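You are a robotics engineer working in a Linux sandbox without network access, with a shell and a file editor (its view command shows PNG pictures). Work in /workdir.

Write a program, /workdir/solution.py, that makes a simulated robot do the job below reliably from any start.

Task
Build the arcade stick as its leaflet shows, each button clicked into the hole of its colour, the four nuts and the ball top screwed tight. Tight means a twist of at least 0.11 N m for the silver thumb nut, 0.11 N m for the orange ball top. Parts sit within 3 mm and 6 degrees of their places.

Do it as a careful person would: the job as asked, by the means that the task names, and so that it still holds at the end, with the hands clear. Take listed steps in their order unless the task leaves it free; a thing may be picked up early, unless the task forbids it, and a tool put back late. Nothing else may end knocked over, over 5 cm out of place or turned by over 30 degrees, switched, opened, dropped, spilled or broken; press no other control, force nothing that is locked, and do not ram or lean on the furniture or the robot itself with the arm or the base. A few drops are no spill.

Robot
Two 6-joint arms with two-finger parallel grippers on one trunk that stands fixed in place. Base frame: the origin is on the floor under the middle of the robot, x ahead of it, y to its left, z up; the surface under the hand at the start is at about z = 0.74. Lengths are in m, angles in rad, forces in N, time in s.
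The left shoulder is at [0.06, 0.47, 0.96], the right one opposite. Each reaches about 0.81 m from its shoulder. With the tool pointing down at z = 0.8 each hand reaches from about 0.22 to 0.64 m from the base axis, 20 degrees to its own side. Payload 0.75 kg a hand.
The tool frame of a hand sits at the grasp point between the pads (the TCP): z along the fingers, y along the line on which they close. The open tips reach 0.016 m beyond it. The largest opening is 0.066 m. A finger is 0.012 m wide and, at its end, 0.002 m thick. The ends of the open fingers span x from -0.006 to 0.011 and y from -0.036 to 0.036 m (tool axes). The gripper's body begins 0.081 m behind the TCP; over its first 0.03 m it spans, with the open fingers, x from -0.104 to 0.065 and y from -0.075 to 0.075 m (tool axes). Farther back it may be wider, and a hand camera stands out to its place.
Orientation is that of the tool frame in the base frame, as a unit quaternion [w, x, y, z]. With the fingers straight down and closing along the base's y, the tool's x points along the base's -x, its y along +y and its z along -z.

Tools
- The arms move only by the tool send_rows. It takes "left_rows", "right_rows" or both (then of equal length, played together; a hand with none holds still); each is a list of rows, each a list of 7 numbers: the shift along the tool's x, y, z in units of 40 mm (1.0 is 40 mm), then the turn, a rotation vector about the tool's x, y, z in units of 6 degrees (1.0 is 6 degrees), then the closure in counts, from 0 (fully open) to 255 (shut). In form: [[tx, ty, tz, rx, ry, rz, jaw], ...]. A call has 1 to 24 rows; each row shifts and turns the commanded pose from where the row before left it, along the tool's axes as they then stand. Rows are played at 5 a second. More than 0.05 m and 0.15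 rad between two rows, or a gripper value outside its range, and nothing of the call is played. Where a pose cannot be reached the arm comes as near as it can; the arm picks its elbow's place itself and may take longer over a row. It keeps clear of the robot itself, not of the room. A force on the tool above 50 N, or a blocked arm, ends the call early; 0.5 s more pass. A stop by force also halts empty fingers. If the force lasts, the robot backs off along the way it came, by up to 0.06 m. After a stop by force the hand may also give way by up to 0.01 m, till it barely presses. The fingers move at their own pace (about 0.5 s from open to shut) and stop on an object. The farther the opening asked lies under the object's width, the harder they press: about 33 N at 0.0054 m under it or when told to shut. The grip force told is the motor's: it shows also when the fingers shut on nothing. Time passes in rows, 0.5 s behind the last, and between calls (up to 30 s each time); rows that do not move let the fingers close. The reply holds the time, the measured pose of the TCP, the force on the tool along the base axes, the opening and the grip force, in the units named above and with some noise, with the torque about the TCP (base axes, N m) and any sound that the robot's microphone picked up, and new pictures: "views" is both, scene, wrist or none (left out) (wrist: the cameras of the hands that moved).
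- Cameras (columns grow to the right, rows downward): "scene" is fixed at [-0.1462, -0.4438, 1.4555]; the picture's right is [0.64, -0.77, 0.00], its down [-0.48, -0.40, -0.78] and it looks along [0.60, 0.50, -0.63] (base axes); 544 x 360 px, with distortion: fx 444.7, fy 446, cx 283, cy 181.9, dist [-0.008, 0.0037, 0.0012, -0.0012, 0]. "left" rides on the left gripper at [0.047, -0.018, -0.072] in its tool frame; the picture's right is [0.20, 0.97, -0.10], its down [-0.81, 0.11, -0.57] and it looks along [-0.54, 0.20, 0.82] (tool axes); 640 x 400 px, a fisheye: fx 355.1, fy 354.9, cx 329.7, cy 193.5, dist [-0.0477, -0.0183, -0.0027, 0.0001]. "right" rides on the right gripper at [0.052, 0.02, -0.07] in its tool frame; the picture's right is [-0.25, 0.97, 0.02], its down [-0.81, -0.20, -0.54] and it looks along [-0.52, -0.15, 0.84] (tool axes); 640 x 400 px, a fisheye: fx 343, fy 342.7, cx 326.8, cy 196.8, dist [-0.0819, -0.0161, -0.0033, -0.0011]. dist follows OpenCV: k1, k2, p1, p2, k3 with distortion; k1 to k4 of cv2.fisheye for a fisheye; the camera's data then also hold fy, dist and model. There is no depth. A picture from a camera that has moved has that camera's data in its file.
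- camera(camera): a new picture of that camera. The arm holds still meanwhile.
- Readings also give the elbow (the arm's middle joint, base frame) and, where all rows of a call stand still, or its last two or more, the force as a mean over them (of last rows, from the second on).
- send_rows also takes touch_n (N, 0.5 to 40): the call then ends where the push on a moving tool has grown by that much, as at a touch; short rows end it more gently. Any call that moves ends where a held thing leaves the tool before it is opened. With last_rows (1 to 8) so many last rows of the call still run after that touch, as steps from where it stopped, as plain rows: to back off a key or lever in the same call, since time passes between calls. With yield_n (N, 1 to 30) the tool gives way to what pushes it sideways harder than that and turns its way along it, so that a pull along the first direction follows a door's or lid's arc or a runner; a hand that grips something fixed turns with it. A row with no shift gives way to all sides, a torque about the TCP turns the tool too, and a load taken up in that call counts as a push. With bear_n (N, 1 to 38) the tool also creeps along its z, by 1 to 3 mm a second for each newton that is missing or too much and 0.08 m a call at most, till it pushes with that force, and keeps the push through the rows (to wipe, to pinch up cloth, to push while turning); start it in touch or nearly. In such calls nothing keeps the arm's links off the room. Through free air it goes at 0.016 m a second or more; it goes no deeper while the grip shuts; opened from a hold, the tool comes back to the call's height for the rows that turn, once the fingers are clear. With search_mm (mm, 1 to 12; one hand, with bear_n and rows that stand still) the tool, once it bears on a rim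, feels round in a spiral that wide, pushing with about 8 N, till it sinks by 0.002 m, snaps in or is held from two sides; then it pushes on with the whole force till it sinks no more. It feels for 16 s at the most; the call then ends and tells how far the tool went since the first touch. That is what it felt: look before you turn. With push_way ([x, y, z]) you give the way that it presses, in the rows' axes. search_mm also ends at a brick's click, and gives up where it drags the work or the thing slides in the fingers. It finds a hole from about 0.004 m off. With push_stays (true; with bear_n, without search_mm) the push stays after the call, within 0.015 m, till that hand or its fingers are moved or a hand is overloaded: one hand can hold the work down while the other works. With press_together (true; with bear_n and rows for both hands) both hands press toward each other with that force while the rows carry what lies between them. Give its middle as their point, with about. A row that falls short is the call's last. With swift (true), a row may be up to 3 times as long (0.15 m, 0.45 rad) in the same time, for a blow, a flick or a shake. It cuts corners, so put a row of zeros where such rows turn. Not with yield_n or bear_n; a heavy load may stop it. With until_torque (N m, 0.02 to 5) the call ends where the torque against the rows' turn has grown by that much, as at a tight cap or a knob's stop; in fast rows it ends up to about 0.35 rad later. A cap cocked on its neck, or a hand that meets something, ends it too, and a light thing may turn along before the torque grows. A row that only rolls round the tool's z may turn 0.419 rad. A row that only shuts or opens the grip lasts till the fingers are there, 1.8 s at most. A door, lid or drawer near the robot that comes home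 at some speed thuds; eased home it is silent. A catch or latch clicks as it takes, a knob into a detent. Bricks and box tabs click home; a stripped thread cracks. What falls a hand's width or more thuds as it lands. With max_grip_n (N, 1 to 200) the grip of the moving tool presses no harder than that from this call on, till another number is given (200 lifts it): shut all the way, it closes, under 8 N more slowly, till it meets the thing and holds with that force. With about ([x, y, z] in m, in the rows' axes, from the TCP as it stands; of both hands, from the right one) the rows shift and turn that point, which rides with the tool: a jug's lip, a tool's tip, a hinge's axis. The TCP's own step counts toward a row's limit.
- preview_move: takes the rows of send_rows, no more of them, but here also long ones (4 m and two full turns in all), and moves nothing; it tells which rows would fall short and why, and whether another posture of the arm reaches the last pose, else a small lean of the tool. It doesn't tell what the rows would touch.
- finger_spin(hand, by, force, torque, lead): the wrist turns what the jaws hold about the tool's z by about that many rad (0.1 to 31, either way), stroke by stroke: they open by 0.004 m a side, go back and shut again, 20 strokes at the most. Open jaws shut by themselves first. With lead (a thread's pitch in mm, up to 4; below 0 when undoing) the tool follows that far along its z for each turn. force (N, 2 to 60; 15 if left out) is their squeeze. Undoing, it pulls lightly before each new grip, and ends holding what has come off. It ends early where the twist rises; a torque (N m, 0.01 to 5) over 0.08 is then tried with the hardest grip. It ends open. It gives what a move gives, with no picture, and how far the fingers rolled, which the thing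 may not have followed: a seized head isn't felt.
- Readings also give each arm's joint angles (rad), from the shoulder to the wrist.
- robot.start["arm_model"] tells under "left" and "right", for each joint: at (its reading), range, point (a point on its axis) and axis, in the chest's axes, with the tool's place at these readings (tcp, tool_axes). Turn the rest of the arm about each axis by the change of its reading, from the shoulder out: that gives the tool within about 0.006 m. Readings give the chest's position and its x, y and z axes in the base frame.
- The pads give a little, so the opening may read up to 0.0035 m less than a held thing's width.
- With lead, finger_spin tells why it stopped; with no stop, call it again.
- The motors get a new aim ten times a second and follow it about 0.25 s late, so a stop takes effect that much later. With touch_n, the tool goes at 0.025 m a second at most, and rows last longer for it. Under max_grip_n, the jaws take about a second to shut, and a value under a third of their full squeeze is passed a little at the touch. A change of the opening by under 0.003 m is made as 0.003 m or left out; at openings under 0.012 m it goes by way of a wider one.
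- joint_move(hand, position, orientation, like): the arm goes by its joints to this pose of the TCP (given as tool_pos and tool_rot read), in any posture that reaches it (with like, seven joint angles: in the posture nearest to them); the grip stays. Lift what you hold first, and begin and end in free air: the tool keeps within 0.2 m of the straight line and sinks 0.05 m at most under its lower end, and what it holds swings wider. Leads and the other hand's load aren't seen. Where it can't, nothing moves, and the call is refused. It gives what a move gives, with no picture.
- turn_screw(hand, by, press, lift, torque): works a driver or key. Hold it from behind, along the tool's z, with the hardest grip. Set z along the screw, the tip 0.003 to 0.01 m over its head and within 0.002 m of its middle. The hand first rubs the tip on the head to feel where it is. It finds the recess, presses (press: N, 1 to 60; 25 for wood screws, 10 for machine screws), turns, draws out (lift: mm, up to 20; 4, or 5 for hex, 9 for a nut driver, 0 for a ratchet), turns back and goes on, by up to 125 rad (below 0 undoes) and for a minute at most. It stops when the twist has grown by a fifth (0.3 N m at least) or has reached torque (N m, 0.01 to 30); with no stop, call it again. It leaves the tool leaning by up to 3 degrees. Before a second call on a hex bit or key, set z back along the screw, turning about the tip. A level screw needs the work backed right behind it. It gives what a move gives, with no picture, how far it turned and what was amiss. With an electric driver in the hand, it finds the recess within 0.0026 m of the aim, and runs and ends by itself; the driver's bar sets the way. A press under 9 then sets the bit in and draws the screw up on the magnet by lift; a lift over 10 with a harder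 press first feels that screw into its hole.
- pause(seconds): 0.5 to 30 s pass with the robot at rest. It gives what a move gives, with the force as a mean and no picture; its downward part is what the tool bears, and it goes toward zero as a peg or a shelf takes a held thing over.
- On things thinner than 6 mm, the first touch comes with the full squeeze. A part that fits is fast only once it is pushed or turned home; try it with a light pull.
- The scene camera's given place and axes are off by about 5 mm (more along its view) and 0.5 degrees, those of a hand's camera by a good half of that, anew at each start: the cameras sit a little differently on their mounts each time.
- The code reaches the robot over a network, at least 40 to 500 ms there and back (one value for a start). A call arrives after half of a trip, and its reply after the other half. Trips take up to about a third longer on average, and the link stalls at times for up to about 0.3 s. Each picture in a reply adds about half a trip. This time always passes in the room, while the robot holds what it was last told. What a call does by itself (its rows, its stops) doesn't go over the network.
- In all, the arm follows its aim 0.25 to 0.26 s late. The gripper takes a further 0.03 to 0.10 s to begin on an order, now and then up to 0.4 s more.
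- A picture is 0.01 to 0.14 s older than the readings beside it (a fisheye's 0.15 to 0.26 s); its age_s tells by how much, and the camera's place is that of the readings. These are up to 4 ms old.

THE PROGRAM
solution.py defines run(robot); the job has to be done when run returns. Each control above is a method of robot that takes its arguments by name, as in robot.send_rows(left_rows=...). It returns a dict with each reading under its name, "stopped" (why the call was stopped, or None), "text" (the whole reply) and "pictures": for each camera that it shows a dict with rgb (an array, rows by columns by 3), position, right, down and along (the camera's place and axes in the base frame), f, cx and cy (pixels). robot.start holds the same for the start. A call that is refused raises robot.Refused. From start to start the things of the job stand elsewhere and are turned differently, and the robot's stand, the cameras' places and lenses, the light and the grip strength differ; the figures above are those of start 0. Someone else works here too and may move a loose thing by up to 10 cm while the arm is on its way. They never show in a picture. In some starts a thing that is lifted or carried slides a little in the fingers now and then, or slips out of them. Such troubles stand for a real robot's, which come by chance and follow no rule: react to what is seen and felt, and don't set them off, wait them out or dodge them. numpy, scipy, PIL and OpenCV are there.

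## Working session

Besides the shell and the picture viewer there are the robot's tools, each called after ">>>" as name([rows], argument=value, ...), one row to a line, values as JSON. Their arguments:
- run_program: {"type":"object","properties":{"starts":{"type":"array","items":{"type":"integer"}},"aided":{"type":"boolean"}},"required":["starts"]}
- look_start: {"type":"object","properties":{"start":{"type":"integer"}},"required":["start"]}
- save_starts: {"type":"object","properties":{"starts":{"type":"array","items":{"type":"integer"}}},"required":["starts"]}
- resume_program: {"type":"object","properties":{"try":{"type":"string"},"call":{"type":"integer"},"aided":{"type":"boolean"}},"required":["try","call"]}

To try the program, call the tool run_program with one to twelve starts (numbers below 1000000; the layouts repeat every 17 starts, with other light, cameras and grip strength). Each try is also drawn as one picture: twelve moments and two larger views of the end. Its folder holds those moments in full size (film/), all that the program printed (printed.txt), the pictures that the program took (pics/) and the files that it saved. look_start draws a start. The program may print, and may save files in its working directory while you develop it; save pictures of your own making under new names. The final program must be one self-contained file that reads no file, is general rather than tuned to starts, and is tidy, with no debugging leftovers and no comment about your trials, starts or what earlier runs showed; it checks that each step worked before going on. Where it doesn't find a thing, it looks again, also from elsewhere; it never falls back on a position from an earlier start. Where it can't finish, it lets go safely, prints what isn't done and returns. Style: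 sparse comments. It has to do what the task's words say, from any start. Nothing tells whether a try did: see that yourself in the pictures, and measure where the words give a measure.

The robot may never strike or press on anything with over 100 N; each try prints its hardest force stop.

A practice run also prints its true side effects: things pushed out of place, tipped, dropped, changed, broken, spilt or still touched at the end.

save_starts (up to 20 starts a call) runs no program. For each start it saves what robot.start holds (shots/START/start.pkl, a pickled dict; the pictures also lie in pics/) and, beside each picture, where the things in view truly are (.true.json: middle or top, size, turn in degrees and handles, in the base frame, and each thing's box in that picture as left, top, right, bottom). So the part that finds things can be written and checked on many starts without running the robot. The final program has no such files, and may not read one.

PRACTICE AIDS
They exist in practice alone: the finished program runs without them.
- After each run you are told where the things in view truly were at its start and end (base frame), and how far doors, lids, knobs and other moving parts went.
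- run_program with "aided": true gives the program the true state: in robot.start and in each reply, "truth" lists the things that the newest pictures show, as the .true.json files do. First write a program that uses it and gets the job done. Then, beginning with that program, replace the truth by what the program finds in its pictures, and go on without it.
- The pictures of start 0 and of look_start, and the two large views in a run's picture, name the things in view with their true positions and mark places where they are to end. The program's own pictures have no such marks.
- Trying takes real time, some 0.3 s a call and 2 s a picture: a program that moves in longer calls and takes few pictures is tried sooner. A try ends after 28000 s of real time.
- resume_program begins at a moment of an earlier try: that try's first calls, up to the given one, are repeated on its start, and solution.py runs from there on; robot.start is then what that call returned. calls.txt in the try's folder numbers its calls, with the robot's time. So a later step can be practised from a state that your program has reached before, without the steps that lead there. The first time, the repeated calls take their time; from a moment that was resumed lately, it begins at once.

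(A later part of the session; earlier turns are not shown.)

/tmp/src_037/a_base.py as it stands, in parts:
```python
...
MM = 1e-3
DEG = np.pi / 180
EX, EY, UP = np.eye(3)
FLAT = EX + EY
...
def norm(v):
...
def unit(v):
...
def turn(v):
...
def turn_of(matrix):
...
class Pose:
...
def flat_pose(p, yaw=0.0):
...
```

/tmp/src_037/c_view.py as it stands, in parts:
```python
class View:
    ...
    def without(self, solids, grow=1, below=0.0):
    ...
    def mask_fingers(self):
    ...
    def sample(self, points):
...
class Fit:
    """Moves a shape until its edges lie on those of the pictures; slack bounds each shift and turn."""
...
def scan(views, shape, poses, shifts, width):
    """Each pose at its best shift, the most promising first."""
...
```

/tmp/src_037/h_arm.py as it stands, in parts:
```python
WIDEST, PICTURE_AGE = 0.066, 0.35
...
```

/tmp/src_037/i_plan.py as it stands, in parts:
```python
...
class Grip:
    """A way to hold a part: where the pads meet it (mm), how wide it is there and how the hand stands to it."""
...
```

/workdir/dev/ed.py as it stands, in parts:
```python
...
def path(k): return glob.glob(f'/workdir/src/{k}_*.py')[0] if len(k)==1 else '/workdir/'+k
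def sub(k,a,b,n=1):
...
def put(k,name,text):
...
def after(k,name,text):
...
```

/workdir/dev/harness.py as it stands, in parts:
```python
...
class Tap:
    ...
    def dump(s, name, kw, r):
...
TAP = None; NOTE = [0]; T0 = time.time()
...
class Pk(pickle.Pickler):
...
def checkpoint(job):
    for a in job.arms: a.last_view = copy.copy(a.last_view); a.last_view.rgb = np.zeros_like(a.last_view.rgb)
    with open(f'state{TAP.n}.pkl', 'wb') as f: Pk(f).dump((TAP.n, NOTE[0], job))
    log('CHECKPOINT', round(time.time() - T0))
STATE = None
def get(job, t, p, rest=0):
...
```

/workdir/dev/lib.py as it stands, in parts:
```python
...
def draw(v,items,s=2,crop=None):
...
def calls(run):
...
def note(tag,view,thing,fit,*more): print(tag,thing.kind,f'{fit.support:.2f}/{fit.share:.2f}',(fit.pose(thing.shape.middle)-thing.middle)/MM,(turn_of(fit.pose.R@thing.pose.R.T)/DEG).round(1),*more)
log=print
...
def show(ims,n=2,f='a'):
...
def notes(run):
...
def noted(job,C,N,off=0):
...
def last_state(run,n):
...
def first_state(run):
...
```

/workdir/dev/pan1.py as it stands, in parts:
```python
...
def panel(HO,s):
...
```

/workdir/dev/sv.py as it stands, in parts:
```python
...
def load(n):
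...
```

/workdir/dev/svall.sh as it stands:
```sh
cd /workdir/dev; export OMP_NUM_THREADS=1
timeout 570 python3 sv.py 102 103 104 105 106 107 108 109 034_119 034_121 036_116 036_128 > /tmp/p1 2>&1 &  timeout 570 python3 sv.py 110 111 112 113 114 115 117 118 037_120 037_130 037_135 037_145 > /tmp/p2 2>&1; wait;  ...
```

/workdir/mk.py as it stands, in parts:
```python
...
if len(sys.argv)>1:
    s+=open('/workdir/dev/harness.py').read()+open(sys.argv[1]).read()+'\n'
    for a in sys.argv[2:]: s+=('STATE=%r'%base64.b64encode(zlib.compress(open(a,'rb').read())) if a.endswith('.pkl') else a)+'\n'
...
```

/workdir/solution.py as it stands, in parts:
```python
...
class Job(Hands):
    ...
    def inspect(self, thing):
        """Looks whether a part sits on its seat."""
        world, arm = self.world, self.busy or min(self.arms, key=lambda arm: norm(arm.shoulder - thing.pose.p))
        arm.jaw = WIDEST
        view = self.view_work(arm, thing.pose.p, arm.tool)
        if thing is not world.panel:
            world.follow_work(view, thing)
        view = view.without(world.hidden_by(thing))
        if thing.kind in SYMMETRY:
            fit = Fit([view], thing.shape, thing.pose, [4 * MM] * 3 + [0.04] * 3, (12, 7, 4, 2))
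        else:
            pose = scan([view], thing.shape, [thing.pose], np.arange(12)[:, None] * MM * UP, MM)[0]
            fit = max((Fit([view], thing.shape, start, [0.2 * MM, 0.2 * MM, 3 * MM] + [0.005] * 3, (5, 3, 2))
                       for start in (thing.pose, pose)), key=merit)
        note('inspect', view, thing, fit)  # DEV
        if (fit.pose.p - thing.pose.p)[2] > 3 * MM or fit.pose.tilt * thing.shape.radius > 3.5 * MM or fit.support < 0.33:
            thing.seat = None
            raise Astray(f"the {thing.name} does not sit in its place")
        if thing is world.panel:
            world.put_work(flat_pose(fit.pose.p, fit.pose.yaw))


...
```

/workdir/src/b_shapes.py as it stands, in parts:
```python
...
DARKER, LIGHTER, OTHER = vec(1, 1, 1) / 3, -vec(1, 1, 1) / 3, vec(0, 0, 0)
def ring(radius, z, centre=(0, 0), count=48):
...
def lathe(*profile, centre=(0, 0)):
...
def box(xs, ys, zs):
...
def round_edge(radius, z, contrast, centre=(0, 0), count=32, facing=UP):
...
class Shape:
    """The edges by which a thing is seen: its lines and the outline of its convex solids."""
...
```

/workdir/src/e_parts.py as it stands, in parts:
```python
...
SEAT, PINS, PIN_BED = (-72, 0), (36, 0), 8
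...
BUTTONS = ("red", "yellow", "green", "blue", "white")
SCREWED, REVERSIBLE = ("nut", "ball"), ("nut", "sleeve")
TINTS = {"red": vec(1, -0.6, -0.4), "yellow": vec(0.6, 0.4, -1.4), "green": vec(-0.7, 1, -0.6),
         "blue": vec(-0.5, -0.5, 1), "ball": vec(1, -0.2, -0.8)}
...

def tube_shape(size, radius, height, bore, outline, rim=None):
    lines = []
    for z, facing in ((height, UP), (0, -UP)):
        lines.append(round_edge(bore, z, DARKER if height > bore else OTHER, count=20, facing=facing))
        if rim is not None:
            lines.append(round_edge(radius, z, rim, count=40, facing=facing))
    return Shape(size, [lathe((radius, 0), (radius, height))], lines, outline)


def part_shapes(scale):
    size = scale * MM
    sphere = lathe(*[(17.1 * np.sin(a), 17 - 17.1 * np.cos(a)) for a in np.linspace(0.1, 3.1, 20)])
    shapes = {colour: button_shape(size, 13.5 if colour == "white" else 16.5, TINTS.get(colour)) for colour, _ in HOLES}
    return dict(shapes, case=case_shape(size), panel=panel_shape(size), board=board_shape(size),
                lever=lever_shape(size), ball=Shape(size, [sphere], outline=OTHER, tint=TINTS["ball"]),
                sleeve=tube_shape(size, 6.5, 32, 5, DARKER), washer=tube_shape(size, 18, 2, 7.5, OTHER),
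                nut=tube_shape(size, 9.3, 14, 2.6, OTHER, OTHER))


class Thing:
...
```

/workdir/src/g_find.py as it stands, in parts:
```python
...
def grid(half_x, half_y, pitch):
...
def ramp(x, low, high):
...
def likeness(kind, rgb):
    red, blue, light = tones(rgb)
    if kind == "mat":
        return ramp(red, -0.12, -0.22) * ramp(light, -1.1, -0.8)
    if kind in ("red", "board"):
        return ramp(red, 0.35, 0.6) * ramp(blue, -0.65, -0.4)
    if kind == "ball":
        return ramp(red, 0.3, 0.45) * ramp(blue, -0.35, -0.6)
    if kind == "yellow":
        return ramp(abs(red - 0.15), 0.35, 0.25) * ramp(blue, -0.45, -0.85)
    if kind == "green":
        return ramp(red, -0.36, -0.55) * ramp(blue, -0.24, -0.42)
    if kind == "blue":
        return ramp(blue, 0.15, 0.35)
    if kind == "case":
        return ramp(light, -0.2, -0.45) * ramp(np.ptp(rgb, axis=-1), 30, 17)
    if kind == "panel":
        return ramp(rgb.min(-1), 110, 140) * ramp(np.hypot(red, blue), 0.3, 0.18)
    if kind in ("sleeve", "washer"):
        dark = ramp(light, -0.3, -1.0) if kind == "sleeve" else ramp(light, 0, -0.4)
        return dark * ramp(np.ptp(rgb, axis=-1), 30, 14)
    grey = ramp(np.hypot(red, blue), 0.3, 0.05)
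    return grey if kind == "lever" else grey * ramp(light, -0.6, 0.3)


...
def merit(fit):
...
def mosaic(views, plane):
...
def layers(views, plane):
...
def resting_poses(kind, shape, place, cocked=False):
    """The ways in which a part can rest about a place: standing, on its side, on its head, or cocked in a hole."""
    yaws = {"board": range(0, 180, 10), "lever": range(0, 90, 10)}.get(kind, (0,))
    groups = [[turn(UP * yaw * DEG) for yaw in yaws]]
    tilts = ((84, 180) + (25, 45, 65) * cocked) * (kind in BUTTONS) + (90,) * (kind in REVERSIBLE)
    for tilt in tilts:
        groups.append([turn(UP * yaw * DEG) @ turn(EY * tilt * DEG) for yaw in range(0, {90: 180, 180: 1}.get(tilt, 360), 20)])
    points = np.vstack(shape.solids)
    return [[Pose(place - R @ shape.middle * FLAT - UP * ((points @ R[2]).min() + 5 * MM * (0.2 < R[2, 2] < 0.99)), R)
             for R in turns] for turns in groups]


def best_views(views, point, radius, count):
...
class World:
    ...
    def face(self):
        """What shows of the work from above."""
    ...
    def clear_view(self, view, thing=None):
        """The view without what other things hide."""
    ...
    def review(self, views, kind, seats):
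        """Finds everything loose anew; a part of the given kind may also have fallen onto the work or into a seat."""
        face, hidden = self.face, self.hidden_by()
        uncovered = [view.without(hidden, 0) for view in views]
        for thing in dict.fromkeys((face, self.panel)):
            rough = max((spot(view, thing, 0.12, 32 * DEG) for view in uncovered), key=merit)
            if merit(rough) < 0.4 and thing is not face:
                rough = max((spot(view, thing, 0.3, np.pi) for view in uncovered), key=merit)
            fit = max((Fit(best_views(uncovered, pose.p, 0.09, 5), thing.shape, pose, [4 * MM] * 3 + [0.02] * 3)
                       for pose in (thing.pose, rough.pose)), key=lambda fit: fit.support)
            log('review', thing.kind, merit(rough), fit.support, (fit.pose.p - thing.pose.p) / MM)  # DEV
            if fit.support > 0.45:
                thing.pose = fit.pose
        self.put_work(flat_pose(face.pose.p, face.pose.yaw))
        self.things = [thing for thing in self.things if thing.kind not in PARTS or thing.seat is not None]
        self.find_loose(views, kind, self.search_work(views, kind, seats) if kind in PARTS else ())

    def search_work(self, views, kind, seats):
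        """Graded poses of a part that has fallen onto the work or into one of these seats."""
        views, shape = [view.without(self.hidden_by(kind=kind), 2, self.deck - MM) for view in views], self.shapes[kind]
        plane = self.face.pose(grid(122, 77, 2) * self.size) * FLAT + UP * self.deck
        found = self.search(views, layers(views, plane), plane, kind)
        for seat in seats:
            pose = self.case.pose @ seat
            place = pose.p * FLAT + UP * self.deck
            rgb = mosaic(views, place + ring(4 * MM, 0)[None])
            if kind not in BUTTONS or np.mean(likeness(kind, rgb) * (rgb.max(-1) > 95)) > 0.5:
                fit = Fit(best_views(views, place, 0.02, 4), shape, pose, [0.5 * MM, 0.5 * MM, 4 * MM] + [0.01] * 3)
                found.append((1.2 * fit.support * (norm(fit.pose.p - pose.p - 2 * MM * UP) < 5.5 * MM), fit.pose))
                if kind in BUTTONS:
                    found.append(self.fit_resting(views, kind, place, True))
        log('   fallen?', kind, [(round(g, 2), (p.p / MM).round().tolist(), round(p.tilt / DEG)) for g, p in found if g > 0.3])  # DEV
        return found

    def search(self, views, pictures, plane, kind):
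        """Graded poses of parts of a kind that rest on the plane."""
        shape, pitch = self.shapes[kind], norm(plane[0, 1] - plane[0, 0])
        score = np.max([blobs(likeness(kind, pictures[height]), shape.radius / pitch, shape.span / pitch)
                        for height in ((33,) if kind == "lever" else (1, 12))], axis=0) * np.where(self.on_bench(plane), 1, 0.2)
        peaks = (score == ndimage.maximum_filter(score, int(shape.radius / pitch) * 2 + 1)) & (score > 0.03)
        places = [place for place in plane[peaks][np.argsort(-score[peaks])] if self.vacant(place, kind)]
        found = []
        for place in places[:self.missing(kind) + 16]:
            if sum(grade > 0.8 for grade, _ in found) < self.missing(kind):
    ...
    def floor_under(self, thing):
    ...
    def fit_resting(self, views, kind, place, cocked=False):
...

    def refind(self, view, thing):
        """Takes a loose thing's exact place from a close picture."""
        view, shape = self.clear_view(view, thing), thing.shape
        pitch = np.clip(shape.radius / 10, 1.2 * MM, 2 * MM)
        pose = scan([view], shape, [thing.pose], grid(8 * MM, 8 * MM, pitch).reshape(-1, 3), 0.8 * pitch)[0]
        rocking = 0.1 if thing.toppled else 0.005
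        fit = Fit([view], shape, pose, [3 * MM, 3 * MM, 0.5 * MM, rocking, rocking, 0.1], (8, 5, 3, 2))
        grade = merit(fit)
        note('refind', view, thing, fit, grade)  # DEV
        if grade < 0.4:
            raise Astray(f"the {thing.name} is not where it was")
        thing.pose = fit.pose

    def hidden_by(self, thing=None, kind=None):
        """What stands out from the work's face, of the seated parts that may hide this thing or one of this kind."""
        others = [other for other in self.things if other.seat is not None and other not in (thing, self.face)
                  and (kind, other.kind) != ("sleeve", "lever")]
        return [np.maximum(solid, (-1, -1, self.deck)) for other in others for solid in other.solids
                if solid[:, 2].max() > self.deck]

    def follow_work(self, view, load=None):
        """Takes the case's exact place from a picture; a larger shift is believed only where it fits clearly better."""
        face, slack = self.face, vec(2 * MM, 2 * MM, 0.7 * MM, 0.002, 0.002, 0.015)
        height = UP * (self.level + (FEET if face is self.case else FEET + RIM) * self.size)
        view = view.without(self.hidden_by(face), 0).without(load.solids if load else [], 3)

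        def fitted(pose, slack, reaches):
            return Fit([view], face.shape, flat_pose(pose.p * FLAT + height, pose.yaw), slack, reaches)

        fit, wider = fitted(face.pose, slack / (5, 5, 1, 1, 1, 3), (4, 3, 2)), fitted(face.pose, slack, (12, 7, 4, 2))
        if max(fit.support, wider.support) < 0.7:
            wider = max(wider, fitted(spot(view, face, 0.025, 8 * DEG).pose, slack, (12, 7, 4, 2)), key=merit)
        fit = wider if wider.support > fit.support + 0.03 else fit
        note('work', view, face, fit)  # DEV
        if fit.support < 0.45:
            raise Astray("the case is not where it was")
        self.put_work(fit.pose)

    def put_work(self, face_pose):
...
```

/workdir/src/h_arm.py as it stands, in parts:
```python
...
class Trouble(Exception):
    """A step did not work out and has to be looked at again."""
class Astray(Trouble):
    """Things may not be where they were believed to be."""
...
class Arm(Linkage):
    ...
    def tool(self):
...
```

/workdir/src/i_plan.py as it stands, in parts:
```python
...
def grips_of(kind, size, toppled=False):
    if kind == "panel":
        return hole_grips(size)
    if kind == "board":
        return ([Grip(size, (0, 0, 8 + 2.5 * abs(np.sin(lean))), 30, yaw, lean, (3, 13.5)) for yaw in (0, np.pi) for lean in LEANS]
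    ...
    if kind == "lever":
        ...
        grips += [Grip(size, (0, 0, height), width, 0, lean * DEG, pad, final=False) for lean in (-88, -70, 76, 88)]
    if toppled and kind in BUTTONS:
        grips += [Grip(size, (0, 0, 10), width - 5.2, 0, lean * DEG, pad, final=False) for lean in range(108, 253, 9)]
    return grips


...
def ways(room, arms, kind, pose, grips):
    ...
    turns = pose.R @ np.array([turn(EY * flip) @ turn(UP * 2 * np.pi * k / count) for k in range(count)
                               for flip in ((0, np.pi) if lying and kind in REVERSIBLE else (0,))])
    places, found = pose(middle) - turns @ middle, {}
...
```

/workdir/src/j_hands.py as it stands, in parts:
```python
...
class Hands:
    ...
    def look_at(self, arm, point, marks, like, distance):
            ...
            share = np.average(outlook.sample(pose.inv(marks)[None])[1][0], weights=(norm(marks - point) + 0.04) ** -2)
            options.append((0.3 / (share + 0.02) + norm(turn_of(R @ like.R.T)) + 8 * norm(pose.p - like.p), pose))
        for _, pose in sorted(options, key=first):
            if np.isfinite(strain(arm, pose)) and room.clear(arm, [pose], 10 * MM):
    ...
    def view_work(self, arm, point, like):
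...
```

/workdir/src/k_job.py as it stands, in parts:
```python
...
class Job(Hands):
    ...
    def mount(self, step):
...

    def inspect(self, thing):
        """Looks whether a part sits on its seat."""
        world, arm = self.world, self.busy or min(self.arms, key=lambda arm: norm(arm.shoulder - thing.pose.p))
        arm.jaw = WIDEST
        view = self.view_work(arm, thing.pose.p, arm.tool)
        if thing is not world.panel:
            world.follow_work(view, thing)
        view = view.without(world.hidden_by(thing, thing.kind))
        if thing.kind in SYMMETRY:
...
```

View /workdir/v/a.png

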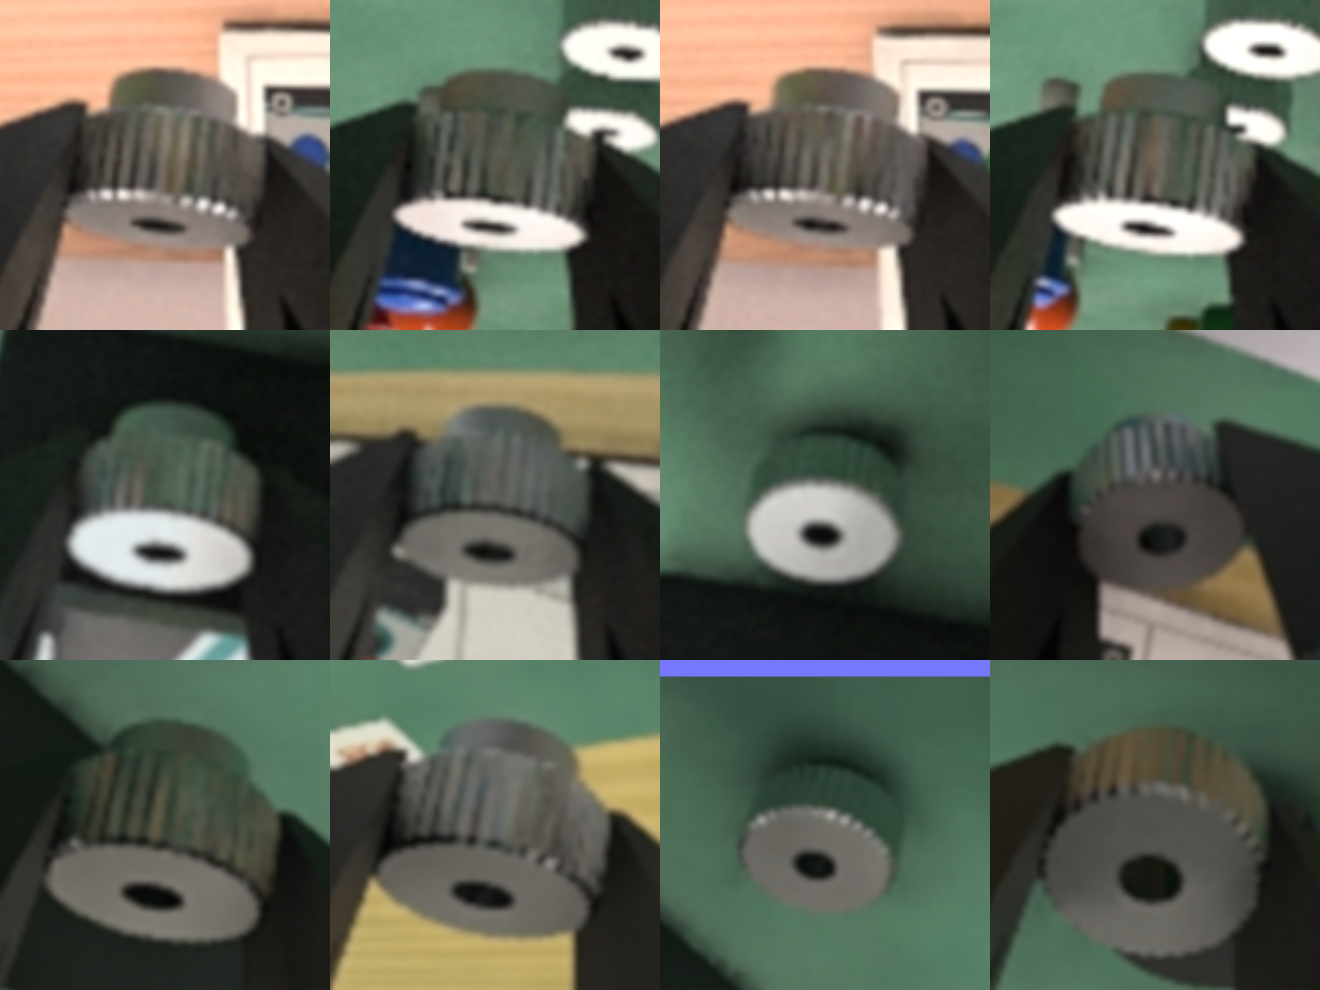

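```bash
cd /workdir/dev && export OMP_NUM_THREADS=1; python3 - <<'EOF'
import json,glob
for s in list(range(18))+[20,28,34,37,45,51,62,1000,54321]:
    T={}
    for f in glob.glob(f'/workdir/shots/{s}/pics/*.true.json'):
        d=json.load(open(f)); d=d if isinstance(d,list) else d.get('things',d)
        for t in d: T[(t['name'],tuple(t['centre']))]=t
    print(s,s%17,len(T),[(t['name'],t['tilt']) for t in T.values() if t.get('tilt',0)>2])
print([t for t in T.values() if 'nut' in t['name']][0],[t for t in T.values() if 'sleeve' in t['name']][0])
EOF
cat > t8.py <<'EOF'
from lib import *
D=[]
for run in ('037_start145','037_start120','037_start135'):
    C=calls(run); N=notes(run); job=last_state(run,60)
    for k,n in N.items():
        if n[3]=='nut' and n[2]=='hold' and unit(n[6][0]-n[5][0])[2]<.6:
            v,kind,p0,p1=noted(job,C,N[k]); D.append((v,p0,job.world.size))
def nut(size,R,z,r,H=14):
    return Shape(size,[lathe((R,z),(R,H)),lathe((r,0),(r,z))],[round_edge(2.6,H,DARKER,count=20),round_edge(R,H,OTHER,count=40)],OTHER)
def sc(*a):
    F=[max((Fit([v],nut(s,*a),p+d*MM*v.tool.R[:,0],[3*MM]*3+[.03]*3,(16,10,6,4,2)) for d in (-4,0,4)),key=merit) for v,p,s in D]; return np.mean([f.support for f in F]),F
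for a in [(9.3,4,6.5),(9.5,4,6.5),(9.1,4,6.5),(9.3,3.5,6.5),(9.3,4.5,6.5),(9.3,5,6.5),(9.3,5.5,6.5),(9.3,4,6),(9.3,4,7),(9.3,4.5,6),(9.3,5,6),(9.3,5,7),(9.3,4,6.5,13.5),(9.3,5,6.5,14.5)]: print(a,round(sc(*a)[0],3))
a=(9.3,4.5,6.5); F=sc(*a)[1]
show([draw(v,[(nut(s,*a),f.pose)],3,(f.pose(UP*.007),55)) for (v,p,s),f in zip(D,F)],4)
EOF
python3 t8.py
```

```text
0 0 16 []
1 1 16 []
2 2 16 []
3 3 16 [('silver thumb nut', 90), ('blue arcade button', 84)]
4 4 16 []
5 5 16 []
6 6 16 [('green arcade button', 84)]
7 7 16 []
8 8 16 []
9 9 16 []
10 10 16 []
11 11 16 [('shaft sleeve', 90), ('red arcade button', 84), ('green arcade button', 84)]
12 12 16 []
13 13 16 []
14 14 16 [('silver thumb nut', 11)]
15 15 16 [('shaft sleeve', 90)]
16 16 16 []
17 0 16 []
20 3 16 [('silver thumb nut', 90), ('blue arcade button', 84)]
28 11 16 [('shaft sleeve', 90), ('red arcade button', 84), ('green arcade button', 84)]
34 0 16 []
37 3 16 [('silver thumb nut', 90), ('blue arcade button', 84)]
45 11 16 [('shaft sleeve', 90), ('red arcade button', 84), ('green arcade button', 84)]
51 0 16 []
62 11 16 [('shaft sleeve', 90), ('red arcade button', 84), ('green arcade button', 84)]
1000 14 16 [('silver thumb nut', 13)]
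54321 6 16 [('green arcade button', 84)]
{'name': 'silver thumb nut', 'centre': [0.342, 0.064, 0.759], 'size': [0.019, 0.019, 0.014], 'yaw': -5.0, 'tilt': 0, 'foot_top_z': [0.752, 0.766], 'box': [265, 19, 285, 40]} {'name': 'shaft sleeve', 'centre': [0.352, 0.267, 0.768], 'size': [0.013, 0.013, 0.031], 'yaw': -55.0, 'tilt': 0, 'foot_top_z': [0.752, 0.783], 'box': [432, 111, 452, 132]}
(9.3, 4, 6.5) 0.762
(9.5, 4, 6.5) 0.759
(9.1, 4, 6.5) 0.753
(9.3, 3.5, 6.5) 0.762
(9.3, 4.5, 6.5) 0.8
(9.3, 5, 6.5) 0.826
(9.3, 5.5, 6.5) 0.798
(9.3, 4, 6) 0.757
(9.3, 4, 7) 0.761
(9.3, 4.5, 6) 0.772
(9.3, 5, 6) 0.808
(9.3, 5, 7) 0.774
(9.3, 4, 6.5, 13.5) 0.77
(9.3, 5, 6.5, 14.5) 0.779
```

View /workdir/v/a.png

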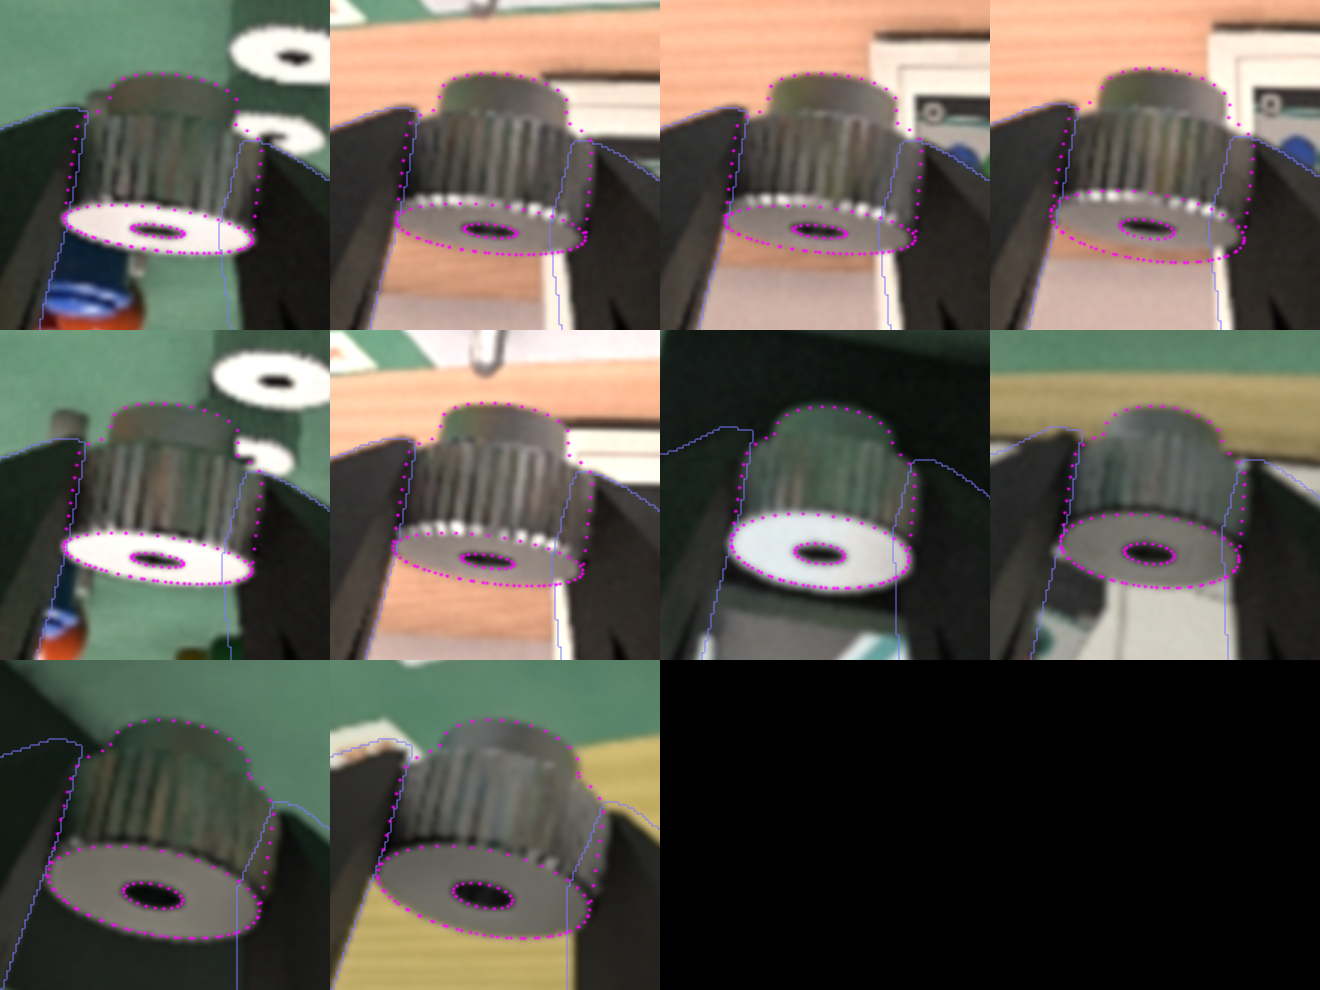

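```bash
cd /workdir && export OMP_NUM_THREADS=1; cat > /tmp/e4.py <<'EOF'
import sys; sys.path.insert(0,'/workdir/dev')
from ed import *
put('e','tube_shape','''
def tube_shape(size, radius, height, bore, contrast):
    lines = [round_edge(bore, z, contrast, count=20, facing=facing) for z, facing in ((height, UP), (0, -UP))]
    return Shape(size, [lathe((radius, 0), (radius, height))], lines, contrast)


def nut_shape(size):
    lines = [round_edge(2.6, 14, DARKER, count=20), round_edge(2.6, 0, DARKER, count=20, facing=-UP),
             round_edge(9.35, 14, OTHER, count=40), round_edge(6.5, 0, OTHER, count=28, facing=-UP)]
    return Shape(size, [lathe((9.35, 5), (9.35, 14)), lathe((6.5, 0), (6.5, 5))], lines, OTHER)
''')
sub('e','''sleeve=tube_shape(size, 6.5, 32, 5, DARKER), washer=tube_shape(size, 18, 2, 7.5, OTHER),
                nut=tube_shape(size, 9.3, 14, 2.6, OTHER, OTHER))''','''sleeve=tube_shape(size, 6.5, 32, 5, DARKER), washer=tube_shape(size, 18, 2, 7.5, OTHER), nut=nut_shape(size))''')
sub('e','''SCREWED, REVERSIBLE = ("nut", "ball"), ("nut", "sleeve")
''','''SCREWED = ("nut", "ball")
TOPPLED_TILTS = dict(dict.fromkeys(BUTTONS, (84, 180)), nut=(90, 180), sleeve=(90,))
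''')
sub('g','''    tilts = ((84, 180) + (25, 45, 65) * cocked) * (kind in BUTTONS) + (90,) * (kind in REVERSIBLE)
    for tilt in tilts:
        groups.append([turn(UP * yaw * DEG) @ turn(EY * tilt * DEG) for yaw in range(0, {90: 180, 180: 1}.get(tilt, 360), 20)])
''','''    for tilt in TOPPLED_TILTS.get(kind, ()) + (25, 45, 65) * cocked:
        yaws = range(0, 1 if tilt == 180 else 180 if kind == "sleeve" else 360, 20)
        groups.append([turn(UP * yaw * DEG) @ turn(EY * tilt * DEG) for yaw in yaws])
''')
sub('i','if lying and kind in REVERSIBLE else','if lying and kind == "sleeve" else')
sub('i','''    if toppled and kind in BUTTONS:
        grips += [Grip(size, (0, 0, 10), width - 5.2, 0, lean * DEG, pad, final=False) for lean in range(108, 253, 9)]
''','''    if toppled and kind != "sleeve":
        height, width = (8.5, width) if kind == "nut" else (10, width - 5.2)
        grips += [Grip(size, (0, 0, height), width, 0, lean * DEG, pad, final=False) for lean in range(108, 253, 9)]
''')
sub('g','''        return ramp(red, 0.35, 0.6) * ramp(blue, -0.65, -0.4)
''','''        return ramp(red, 0.35, 0.6) * ramp(red + blue, -0.05, 0.25)
''')
sub('g','''        return ramp(red, 0.3, 0.45) * ramp(blue, -0.35, -0.6)
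''','''        return ramp(red, 0.3, 0.45) * ramp(blue, -0.35, -0.6) * ramp(red + blue, 0.7, 0.3)
''')
put('g','refind','''
    def refind(self, view, thing):
        """Takes a loose thing's exact place from a close picture."""
        view, shape = self.clear_view(view, thing), thing.shape
        pitch = np.clip(shape.radius / 10, 1.2 * MM, 2 * MM)

        def fitted(pose):
            rocking = 0.1 if pose.tilt > 0.5 else 0.005
            return Fit([view], shape, pose, [3 * MM, 3 * MM, 0.5 * MM, rocking, rocking, 0.1], (8, 5, 3, 2))

        fit = fitted(scan([view], shape, [thing.pose], grid(8 * MM, 8 * MM, pitch).reshape(-1, 3), 0.8 * pitch)[0])
        if thing.kind in TOPPLED_TILTS and (thing.toppled or merit(fit) < 0.65):
            place = thing.middle * FLAT + UP * max(self.floor_under(thing), self.level)
            grade, pose = self.fit_resting([view], thing.kind, place)
            log('   other way?', merit(fit), grade, grade and merit(fitted(pose)), grade and pose.axis @ thing.pose.axis)  # DEV
            if grade > 0.6 and merit(fitted(pose)) > merit(fit) + 0.1:
                fit = fitted(pose)
        note('refind', view, thing, fit, merit(fit))  # DEV
        if merit(fit) < 0.4:
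            raise Astray(f"the {thing.name} is not where it was")
        before, thing.pose = thing.pose, fit.pose
        if before.axis @ fit.pose.axis < 0.93:
            raise Trouble(f"the {thing.name} lies another way than it seemed")
''')
put('g','search_work','''
    def search_work(self, views, kind, seats):
        """Graded poses of a part that has fallen onto the work or into one of these seats."""
        if kind == "sleeve" and seats and self.sleeved(views):
            return [(2, self.case.pose @ seats[0])]
        views, shape = [view.without(self.hidden_by(), 2, self.deck - MM) for view in views], self.shapes[kind]
        plane = self.face.pose(grid(122, 77, 2) * self.size) * FLAT + UP * self.deck
        found = self.search(views, layers(views, plane), plane, kind)
        for seat in seats * (kind != "sleeve"):
            pose = self.case.pose @ seat
            place = pose.p * FLAT + UP * self.deck
            rgb = mosaic(views, place + ring(4 * MM, 0)[None])
            if kind not in BUTTONS or np.mean(likeness(kind, rgb) * (rgb.max(-1) > 95)) > 0.5:
                fit = Fit(best_views(views, place, 0.02, 4), shape, pose, [0.5 * MM, 0.5 * MM, 4 * MM] + [0.01] * 3)
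                found.append((1.2 * fit.support * (norm(fit.pose.p - pose.p - 2 * MM * UP) < 5.5 * MM), fit.pose))
                if kind in BUTTONS:
                    found.append(self.fit_resting(views, kind, place, True))
        log('   fallen?', kind, [(round(g, 2), (p.p / MM).round().tolist(), round(p.tilt / DEG)) for g, p in found if g > 0.3])  # DEV
        return found

    def sleeved(self, views):
        """Whether the lever's bright shaft shows dark right down to the panel."""
        shaft = self.panel.pose(box(SEAT[:1], SEAT[1:], range(2, 12)) * self.size)
        log('   sleeved', likeness("sleeve", mosaic(views, shaft[None])).mean(), mosaic(views, shaft[None]).mean((0, 1)))  # DEV
        return likeness("sleeve", mosaic(views, shaft[None])).mean() > 0.35
''')
put('g','hidden_by','''
    def hidden_by(self, thing=None):
        """What stands out from the work's face, of the seated parts other than this thing."""
        return [np.maximum(solid, (-1, -1, self.deck)) for other in self.things for solid in other.solids
                if other.seat is not None and other not in (thing, self.face) and solid[:, 2].max() > self.deck]
''')
sub('k','view.without(world.hidden_by(thing, thing.kind))','view.without(world.hidden_by(thing))')
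sub('g','view.without(self.hidden_by(face), 0)','view.without(self.hidden_by(), 0)')
EOF
python3 /tmp/e4.py; grep -n REVERSIBLE src/*; cd dev; cat > t9.py <<'EOF'
from lib import *
import lib
lib.log=lambda *a:None
for run in ('034_start121','035_start119','036_start128','037_start120','037_start130','037_start135','037_start145'):
    try: C=calls(run); N=notes(run); job=first_state(run)[1]
    except Exception as e: print(run,e); continue
    W=job.world; on=False; out=[]
    for k,n in N.items():
        if n[2]=='work' and n[3]=='panel':
            if k+1 in N and N[k+1][2:4]==('inspect','sleeve'): on=True; out.append('|| ON')
            try: v,kind,p0,p1=noted(job,C,n)
            except Exception: break
            v.mask_fingers(); v.pose=Pose(*n[6]); W.panel.pose=p1
            if N[k-1][2]=='hold': v=v.without(Thing(N[k-1][3],Pose(*N[k-1][5]),W.shapes).solids)
            shaft=p1(box(SEAT[:1], SEAT[1:], range(2, 12)) * W.size); rgb,f=v.sample(shaft[None])
            if f.all(): out.append('%.2f/%d'%(likeness('sleeve',rgb).mean(),rgb.max(-1).mean()))
    print(run,*out)
EOF
python3 t9.py
```

```text
034_start121 0.00/129 0.00/114 0.32/79 0.03/99 0.00/110 0.00/112 || ON 1.00/29 0.95/46 1.00/32 1.00/25 1.00/32 1.00/31 1.00/35 1.00/33 1.00/29 1.00/30 1.00/30 1.00/31 1.00/28 1.00/29 1.00/32 1.00/30 1.00/29 1.00/29 1.00/30 1.00/27 1.00/34 1.00/31 1.00/33 1.00/31 1.00/32
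035_start119 list index out of range
036_start128 0.04/98 0.13/92
037_start120 0.14/92 0.00/106 0.18/88 0.01/103 || ON 1.00/17 1.00/22 1.00/17 1.00/14 1.00/18
037_start130 0.00/121 0.00/111 0.00/131 0.04/105 0.00/110 0.00/140 0.00/137 || ON 1.00/42 1.00/37 1.00/38 1.00/36 0.98/47 1.00/43 1.00/39 1.00/42 1.00/43 1.00/40 1.00/42 1.00/40 1.00/40
037_start135 0.00/112 0.10/92 0.01/102 0.05/104 0.05/99 0.00/108 || ON 1.00/44 0.97/47 1.00/37 0.95/47 0.00/216
037_start145 0.03/106 0.00/123 0.00/105 0.12/91 0.05/98 0.09/96 0.12/92 0.01/117 0.21/86 || ON 1.00/33
```

```bash
cd /workdir && export OMP_NUM_THREADS=1; cat > /tmp/e5.py <<'EOF'
import sys; sys.path.insert(0,'/workdir/dev')
from ed import *
sub('g','shaft[None])).mean() > 0.35','shaft[None])).mean() > 0.6')
put('k','inspect','''
    def inspect(self, thing):
        world, arm = self.world, self.busy or min(self.arms, key=lambda arm: norm(arm.shoulder - thing.pose.p))
        arm.jaw = WIDEST
        if not world.seated(self.view_work(arm, thing.pose.p, arm.tool), thing):
            thing.seat = None
            raise Astray(f"the {thing.name} does not sit in its place")
''')
after('g','follow_work','''
    def seated(self, view, thing):
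        """Whether a picture shows a part down on its seat."""
        if thing is not self.panel:
            self.follow_work(view, thing)
        if thing.kind == "sleeve":
            return self.sleeved([view])
        view = view.without(self.hidden_by(thing))
        if thing.kind == "washer":
            pose = scan([view], thing.shape, [thing.pose], np.arange(12)[:, None] * MM * UP, MM)[0]
            fit = max((Fit([view], thing.shape, start, [0.2 * MM, 0.2 * MM, 3 * MM] + [0.005] * 3, (5, 3, 2))
                       for start in (thing.pose, pose)), key=merit)
        else:
            fit = Fit([view], thing.shape, thing.pose, [4 * MM] * 3 + [0.04] * 3, (12, 7, 4, 2))
        note('inspect', view, thing, fit)  # DEV
        if (fit.pose.p - thing.pose.p)[2] > 3 * MM or fit.pose.tilt * thing.shape.radius > 3.5 * MM or fit.support < 0.33:
            return False
        if thing is self.panel:
            self.put_work(flat_pose(fit.pose.p, fit.pose.yaw))
        return True
''')
sub('j','''            options.append((0.3 / (share + 0.02) + norm(turn_of(R @ like.R.T)) + 8 * norm(pose.p - like.p), pose))
''','''            grazing = max(0.6 - unit(pose(arm.mount.p) - point)[2], 0)
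            options.append((0.3 / (share + 0.02) + 5 * grazing + norm(turn_of(R @ like.R.T)) + 8 * norm(pose.p - like.p), pose))
''')
sub('dev/harness.py','''    with open(f'state{TAP.n}.pkl', 'wb') as f: Pk(f).dump((TAP.n, NOTE[0], job))
''','''    keep, job.world.first_views = job.world.first_views, []
    with open(f'state{TAP.n}.pkl', 'wb') as f: Pk(f).dump((TAP.n, NOTE[0], job))
    job.world.first_views = keep
''')
EOF
python3 /tmp/e5.py; cd dev; cat > rf.py <<'EOF'
"replay logged refinds"
from lib import *
import lib
for run in sys.argv[1:]:
    run=run.replace('_','_start'); C=calls(run); N=notes(run); out=[]
    for k,n in N.items():
        if n[2]!='refind' or n[3] not in TOPPLED_TILTS: continue
        job=last_state(run,n[1]); W=job.world; v,kind,p0,p1=noted(job,C,n); v.floor=0; W.clear_view=lambda v,t:v
        o=[]; lib.log=lambda *a:o.append('('+' '.join('%.2f'%x for x in a[1:])+')'); lib.note=lambda tag,view,thing,fit,g:o.append('%.2f d%.1f'%(g,norm(fit.pose(thing.shape.middle)-p1(thing.shape.middle))/MM))
        try: W.refind(v,Thing(kind,p0,W.shapes))
        except Trouble as e: o.append(type(e).__name__)
        if len(o)>1 or kind=='nut': out.append(f"#{k}{kind}{'_'*int(p0.tilt>.5)} "+' '.join(o))
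    print(run,' | '.join(out))
EOF
(python3 rf.py 036_116 036_128 037_120 > /tmp/p1 2>&1 & python3 rf.py 037_130 037_135 037_145 > /tmp/p2 2>&1; wait); cat /tmp/p1 /tmp/p2
```

```text
036_start116 #33red_ (0.67 0.72 0.67 1.00) 0.67 d0.0 | #34red_ (0.24 0.11 0.16 -0.80) 0.24 d0.0 Astray | #46yellow_ (0.70 0.67 0.72 1.00) 0.70 d0.0 | #58green_ (0.46 0.39 0.48 1.00) 0.46 d0.0 | #61green_ (0.72 0.75 0.75 1.00) 0.72 d0.0 | #71blue_ (0.58 0.58 0.60 1.00) 0.58 d0.0 | #74blue_ (0.74 0.73 0.74 1.00) 0.74 d0.0 | #76blue_ (0.69 0.64 0.71 1.00) 0.69 d0.0
036_start128 #42yellow (0.00 0.00 0.00 0.00) 0.00 d0.0 Astray | #50yellow_ (0.64 0.66 0.69 1.00) 0.64 d0.0 | #51green (0.41 0.05 0.14 1.00) 0.41 d0.0 | #53green (0.39 0.13 0.16 1.00) 0.39 d0.0 Astray | #54green (0.50 0.21 0.24 1.00) 0.50 d0.0
037_start120 #22nut (0.63 0.10 0.67 1.00) 0.63 d0.3 | #27nut 0.77 d0.1 | #32nut 0.67 d0.1 | #37nut 0.67 d0.1
037_start130 #20nut 0.80 d0.1 | #25nut 0.83 d0.1 | #30nut 0.88 d0.1 | #34nut 0.82 d0.1 | #44red_ (0.68 0.65 0.50 1.00) 0.68 d0.0 | #47red_ (0.90 0.91 0.92 1.00) 0.90 d0.0 | #51yellow (0.07 0.06 0.10 0.11) 0.07 d0.0 Astray | #60green (0.59 0.77 0.78 1.00) 0.78 d6.8 | #61green (0.00 0.00 0.00 0.00) 0.00 d0.0 Astray | #80green_ (0.72 0.72 0.72 1.00) 0.72 d0.0 | #87white_ (0.57 0.69 0.57 1.00) 0.57 d0.0 | #90white_ (0.45 0.43 0.45 -0.95) 0.45 d0.0 | #94sleeve_ (0.94 1.12 0.94 1.00) 0.94 d0.0 | #97sleeve_ (0.71 0.86 0.81 -1.00) 0.71 d0.0 | #103sleeve_ (0.52 0.40 0.61 0.99) 0.52 d0.0 | #106sleeve (0.12 0.70 0.66 0.01) 0.66 d16.5 Trouble | #107sleeve_ (0.44 0.43 0.45 -1.00) 0.44 d0.0 | #110sleeve (0.07 0.42 0.35 -0.00) 0.07 d0.0 Astray | #111sleeve_ (0.57 0.35 0.48 -1.00) 0.57 d0.0 | #119sleeve_ (0.58 0.53 0.58 -0.99) 0.58 d0.0 | #127sleeve_ (0.56 0.37 0.50 -0.98) 0.56 d0.0 | #135sleeve_ (0.56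 0.43 0.47 -0.99) 0.56 d0.0
037_start135 #23nut (0.47 0.62 0.52 1.00) 0.47 d0.4 | #28nut 0.74 d0.0 | #33nut 0.68 d0.0 | #38nut 0.77 d0.1 | #83white (0.56 0.79 0.67 1.00) 0.67 d5.8
037_start145 #23nut 0.80 d0.1 | #31nut 0.80 d0.1 | #36nut 0.67 d0.1 | #41nut (0.56 0.23 0.50 1.00) 0.56 d0.1 | #46nut 0.81 d0.2 | #57red (0.05 0.13 0.25 -1.00) 0.05 d0.0 Astray | #58red_ (0.82 0.77 0.80 1.00) 0.82 d0.0 | #89white_ (0.59 0.63 0.59 1.00) 0.59 d0.0
```

```bash
bash /workdir/dev/svall.sh
```

```text
102 L0 [-20. -44.] [14. 18.] [] 
103 L1 [-19. -44.] [13. 19.] [] 
104 L2 [-19. -45.] [15. 18.] [] 
105 L3 [-21. -42.] [13. 15.] ['blue', 'nut'] blue_ 0.77@-11,-38 | sleeve 0.90@-20,-19 vs 0.70_@8,-10 | nut_ 0.63@-20,-1 vs 0.50_@9,-73
106 L4 [-18. -43.] [ 9. 10.] [] 
107 L5 [-20. -38.] [14. 14.] [] sleeve 0.93@-11,-15 vs 0.68_@8,-11
108 L6 [-20. -42.] [14. 20.] ['green'] sleeve 0.85@-19,20 vs 0.61_@8,-11
109 L7 [-19. -42.] [13. 22.] [] 
034_119 L0 [-20. -44.] [14. 18.] [] 
034_121 L2 [-19. -45.] [15. 18.] [] 
036_116 L14 [-20. -41.] [13. 21.] [] sleeve 0.90@-18,-3 vs 0.71_@7,-75
036_128 L9 [-19. -40.] [ 8. 20.] ['white'] washer 0.60@-14,-2 | white_ 0.71@-7,-40 | sleeve 0.87@-18,6 vs 0.60@7,-10
110 L8 [-20. -37.] [13. 18.] [] nut 0.93@-11,0 vs 0.63_@15,-35
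111 L9 [-19. -39.] [ 8. 20.] ['white'] washer 0.60@-14,-2 | white_ 0.74@-7,-38 | sleeve 0.89@-18,6 vs 0.69_@7,-73
112 L10 [-19. -41.] [12. 14.] ['white'] white_ 0.74@-2,-41 vs 0.46_@15,-18 | sleeve 0.93@-17,9 vs 0.70_@8,8
113 L11 [-22. -39.] [13. 13.] ['red', 'green', 'white', 'sleeve'] red_ 0.80@-21,-29 | green_ 0.79@0,-37 | white_ 0.72@-21,-22 | sleeve_ 1.00@-20,-7 vs 0.57_@15,-61 | nut 0.68@-13,12 vs 0.61_@14,-18
114 L12 [-19. -39.] [13. 14.] [] sleeve 0.85@-17,14 vs 0.64_@7,-11
115 L13 [-19. -42.] [14. 14.] [] sleeve 0.90@-18,-14 vs 0.69_@0,-61
117 L15 [-21. -42.] [14. 12.] ['sleeve'] sleeve_ 1.12@-21,-6 vs 0.70_@8,-10
118 L16 [-19. -36.] [15. 13.] [] sleeve 0.77@-19,-12 vs 0.52_@5,-61
037_120 L1 [-19. -44.] [13. 19.] [] washer 0.61@-14,-2 | sleeve 0.87@-19,19 vs 0.72_@0,-60
037_130 L11 [-22. -39.] [13. 13.] ['red', 'green', 'white', 'sleeve'] red_ 0.80@-21,-29 | green_ 0.79@0,-37 | white_ 0.73@-21,-23 vs 0.48_@14,-17 | sleeve_ 1.03@-20,-7 vs 0.63_@7,8
037_135 L16 [-19. -36.] [15. 13.] [] sleeve 0.76@-18,-11 vs 0.59_@0,-61
037_145 L9 [-19. -39.] [ 8. 20.] ['white'] white_ 0.82@-7,-38 | sleeve 0.91@-18,6 vs 0.71_@7,-74
```

```bash
cd /workdir/dev && export OMP_NUM_THREADS=1; grep -B1 -A4 "#83 " ../runs/037_start135/log.txt | cut -c1-160; grep -B1 -A3 "#60 " ../runs/037_start130/log.txt | cut -c1-160; cat > t10.py <<'EOF'
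from lib import *
ims=[]
for run,k in (('037_start135',83),('037_start130',60),('037_start130',90),('037_start135',23)):
    C=calls(run); n=notes(run)[k]; job=last_state(run,n[1]); W=job.world; v,kind,p0,p1=noted(job,C,n); W.clear_view=lambda v,t:v
    t=Thing(kind,p0,W.shapes); W.refind(v,t); print(W.level,p0.p/MM,p1.p/MM,t.pose.p/MM)
    ims+=[draw(v,[(t.shape,p)],2,(t.middle,75)) for p in (p1,t.pose)]
show(ims,4)
EOF
python3 t10.py
```

```text
731@1546 LEG white left 32 True [ 427.55 -114.44  744.78] [580.92 117.76 783.68] 3.094
733@1548    #83 refind white 0.56/0.83 [-1.66  2.48 -0.44] [ 0.1 -0.  -4.3] 0.558
738@1556 gripped white 25.1 26.629 [-0.71 -0.58 -1.04]
740@1558    #84 hold white 0.43/0.82 [ 0.09 -0.14  0.28] [-0.  -0.  -0.1] 0.434 0.438
742@1563    #85 hold white 0.67/0.81 [ 2.71  0.41 -0.39] [ 0.1 -2.3 -2.2] 0.577 0.672
742@1563    #86 work panel 0.91/0.18 [-0.28  0.33 -1.05] [ 0.  -0.2  0.1]
539@1132 LEG green left 24 True [ 387.41 -115.69  739.17] [483.08 223.22 779.24] 2.515
541@1137    #60 refind green 0.59/1.00 [-4.04  4.03 -0.44] [-0.  -0.2 -6.3] 0.585
547@1147 gripped green 0.0 30.519 [-2.72 -0.99 -3.33]
547@1147 SETBACK the fingers missed the green button
548@1148 CHECKPOINT 1600
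   other way? 0.5576935284367909 0.7928378141980361 0.6686369741802314 0.9996399323987094
refind white 0.67/0.85 [ 0.59 -1.2  -4.29] [ 1.  -1.3 66.6] 0.6686369741802314
0.7431505747828003 [ 427.55 -114.44  744.78] [ 425.89 -111.93  744.34] [ 428.27 -115.29  740.49]
   other way? 0.5850479440037973 0.7693990352983457 0.7765102422818612 0.9988528910552701
refind green 0.78/1.00 [-1.19  0.29 -5.37] [-2.9 -0.4 62.1] 0.7765102422818612
0.7422988913824046 [ 387.41 -115.69  739.17] [ 383.41 -111.67  738.72] [ 386.62 -115.89  733.81]
   other way? 0.4458858538678234 0.43242727992674684 0.44647022326192626 -0.947861634619594
refind white 0.45/1.00 [-1.22  0.59  0.01] [ 3.2 -5.   4.6] 0.4458858538678234
0.7422988913824046 [333.54  14.13 752.75] [333.19  14.07 751.46] [333.19  14.07 751.46]
   other way? 0.4661149221047178 0.619282881169518 0.5185707743530319 0.9960001962635768
refind nut 0.47/1.00 [-0.03  0.09 -0.19] [ 0.3 -0.1  5.3] 0.4661149221047178
0.7431505747828003 [404.45 180.39 742.81] [404.24 180.15 742.83] [404.43 180.51 742.62]
```

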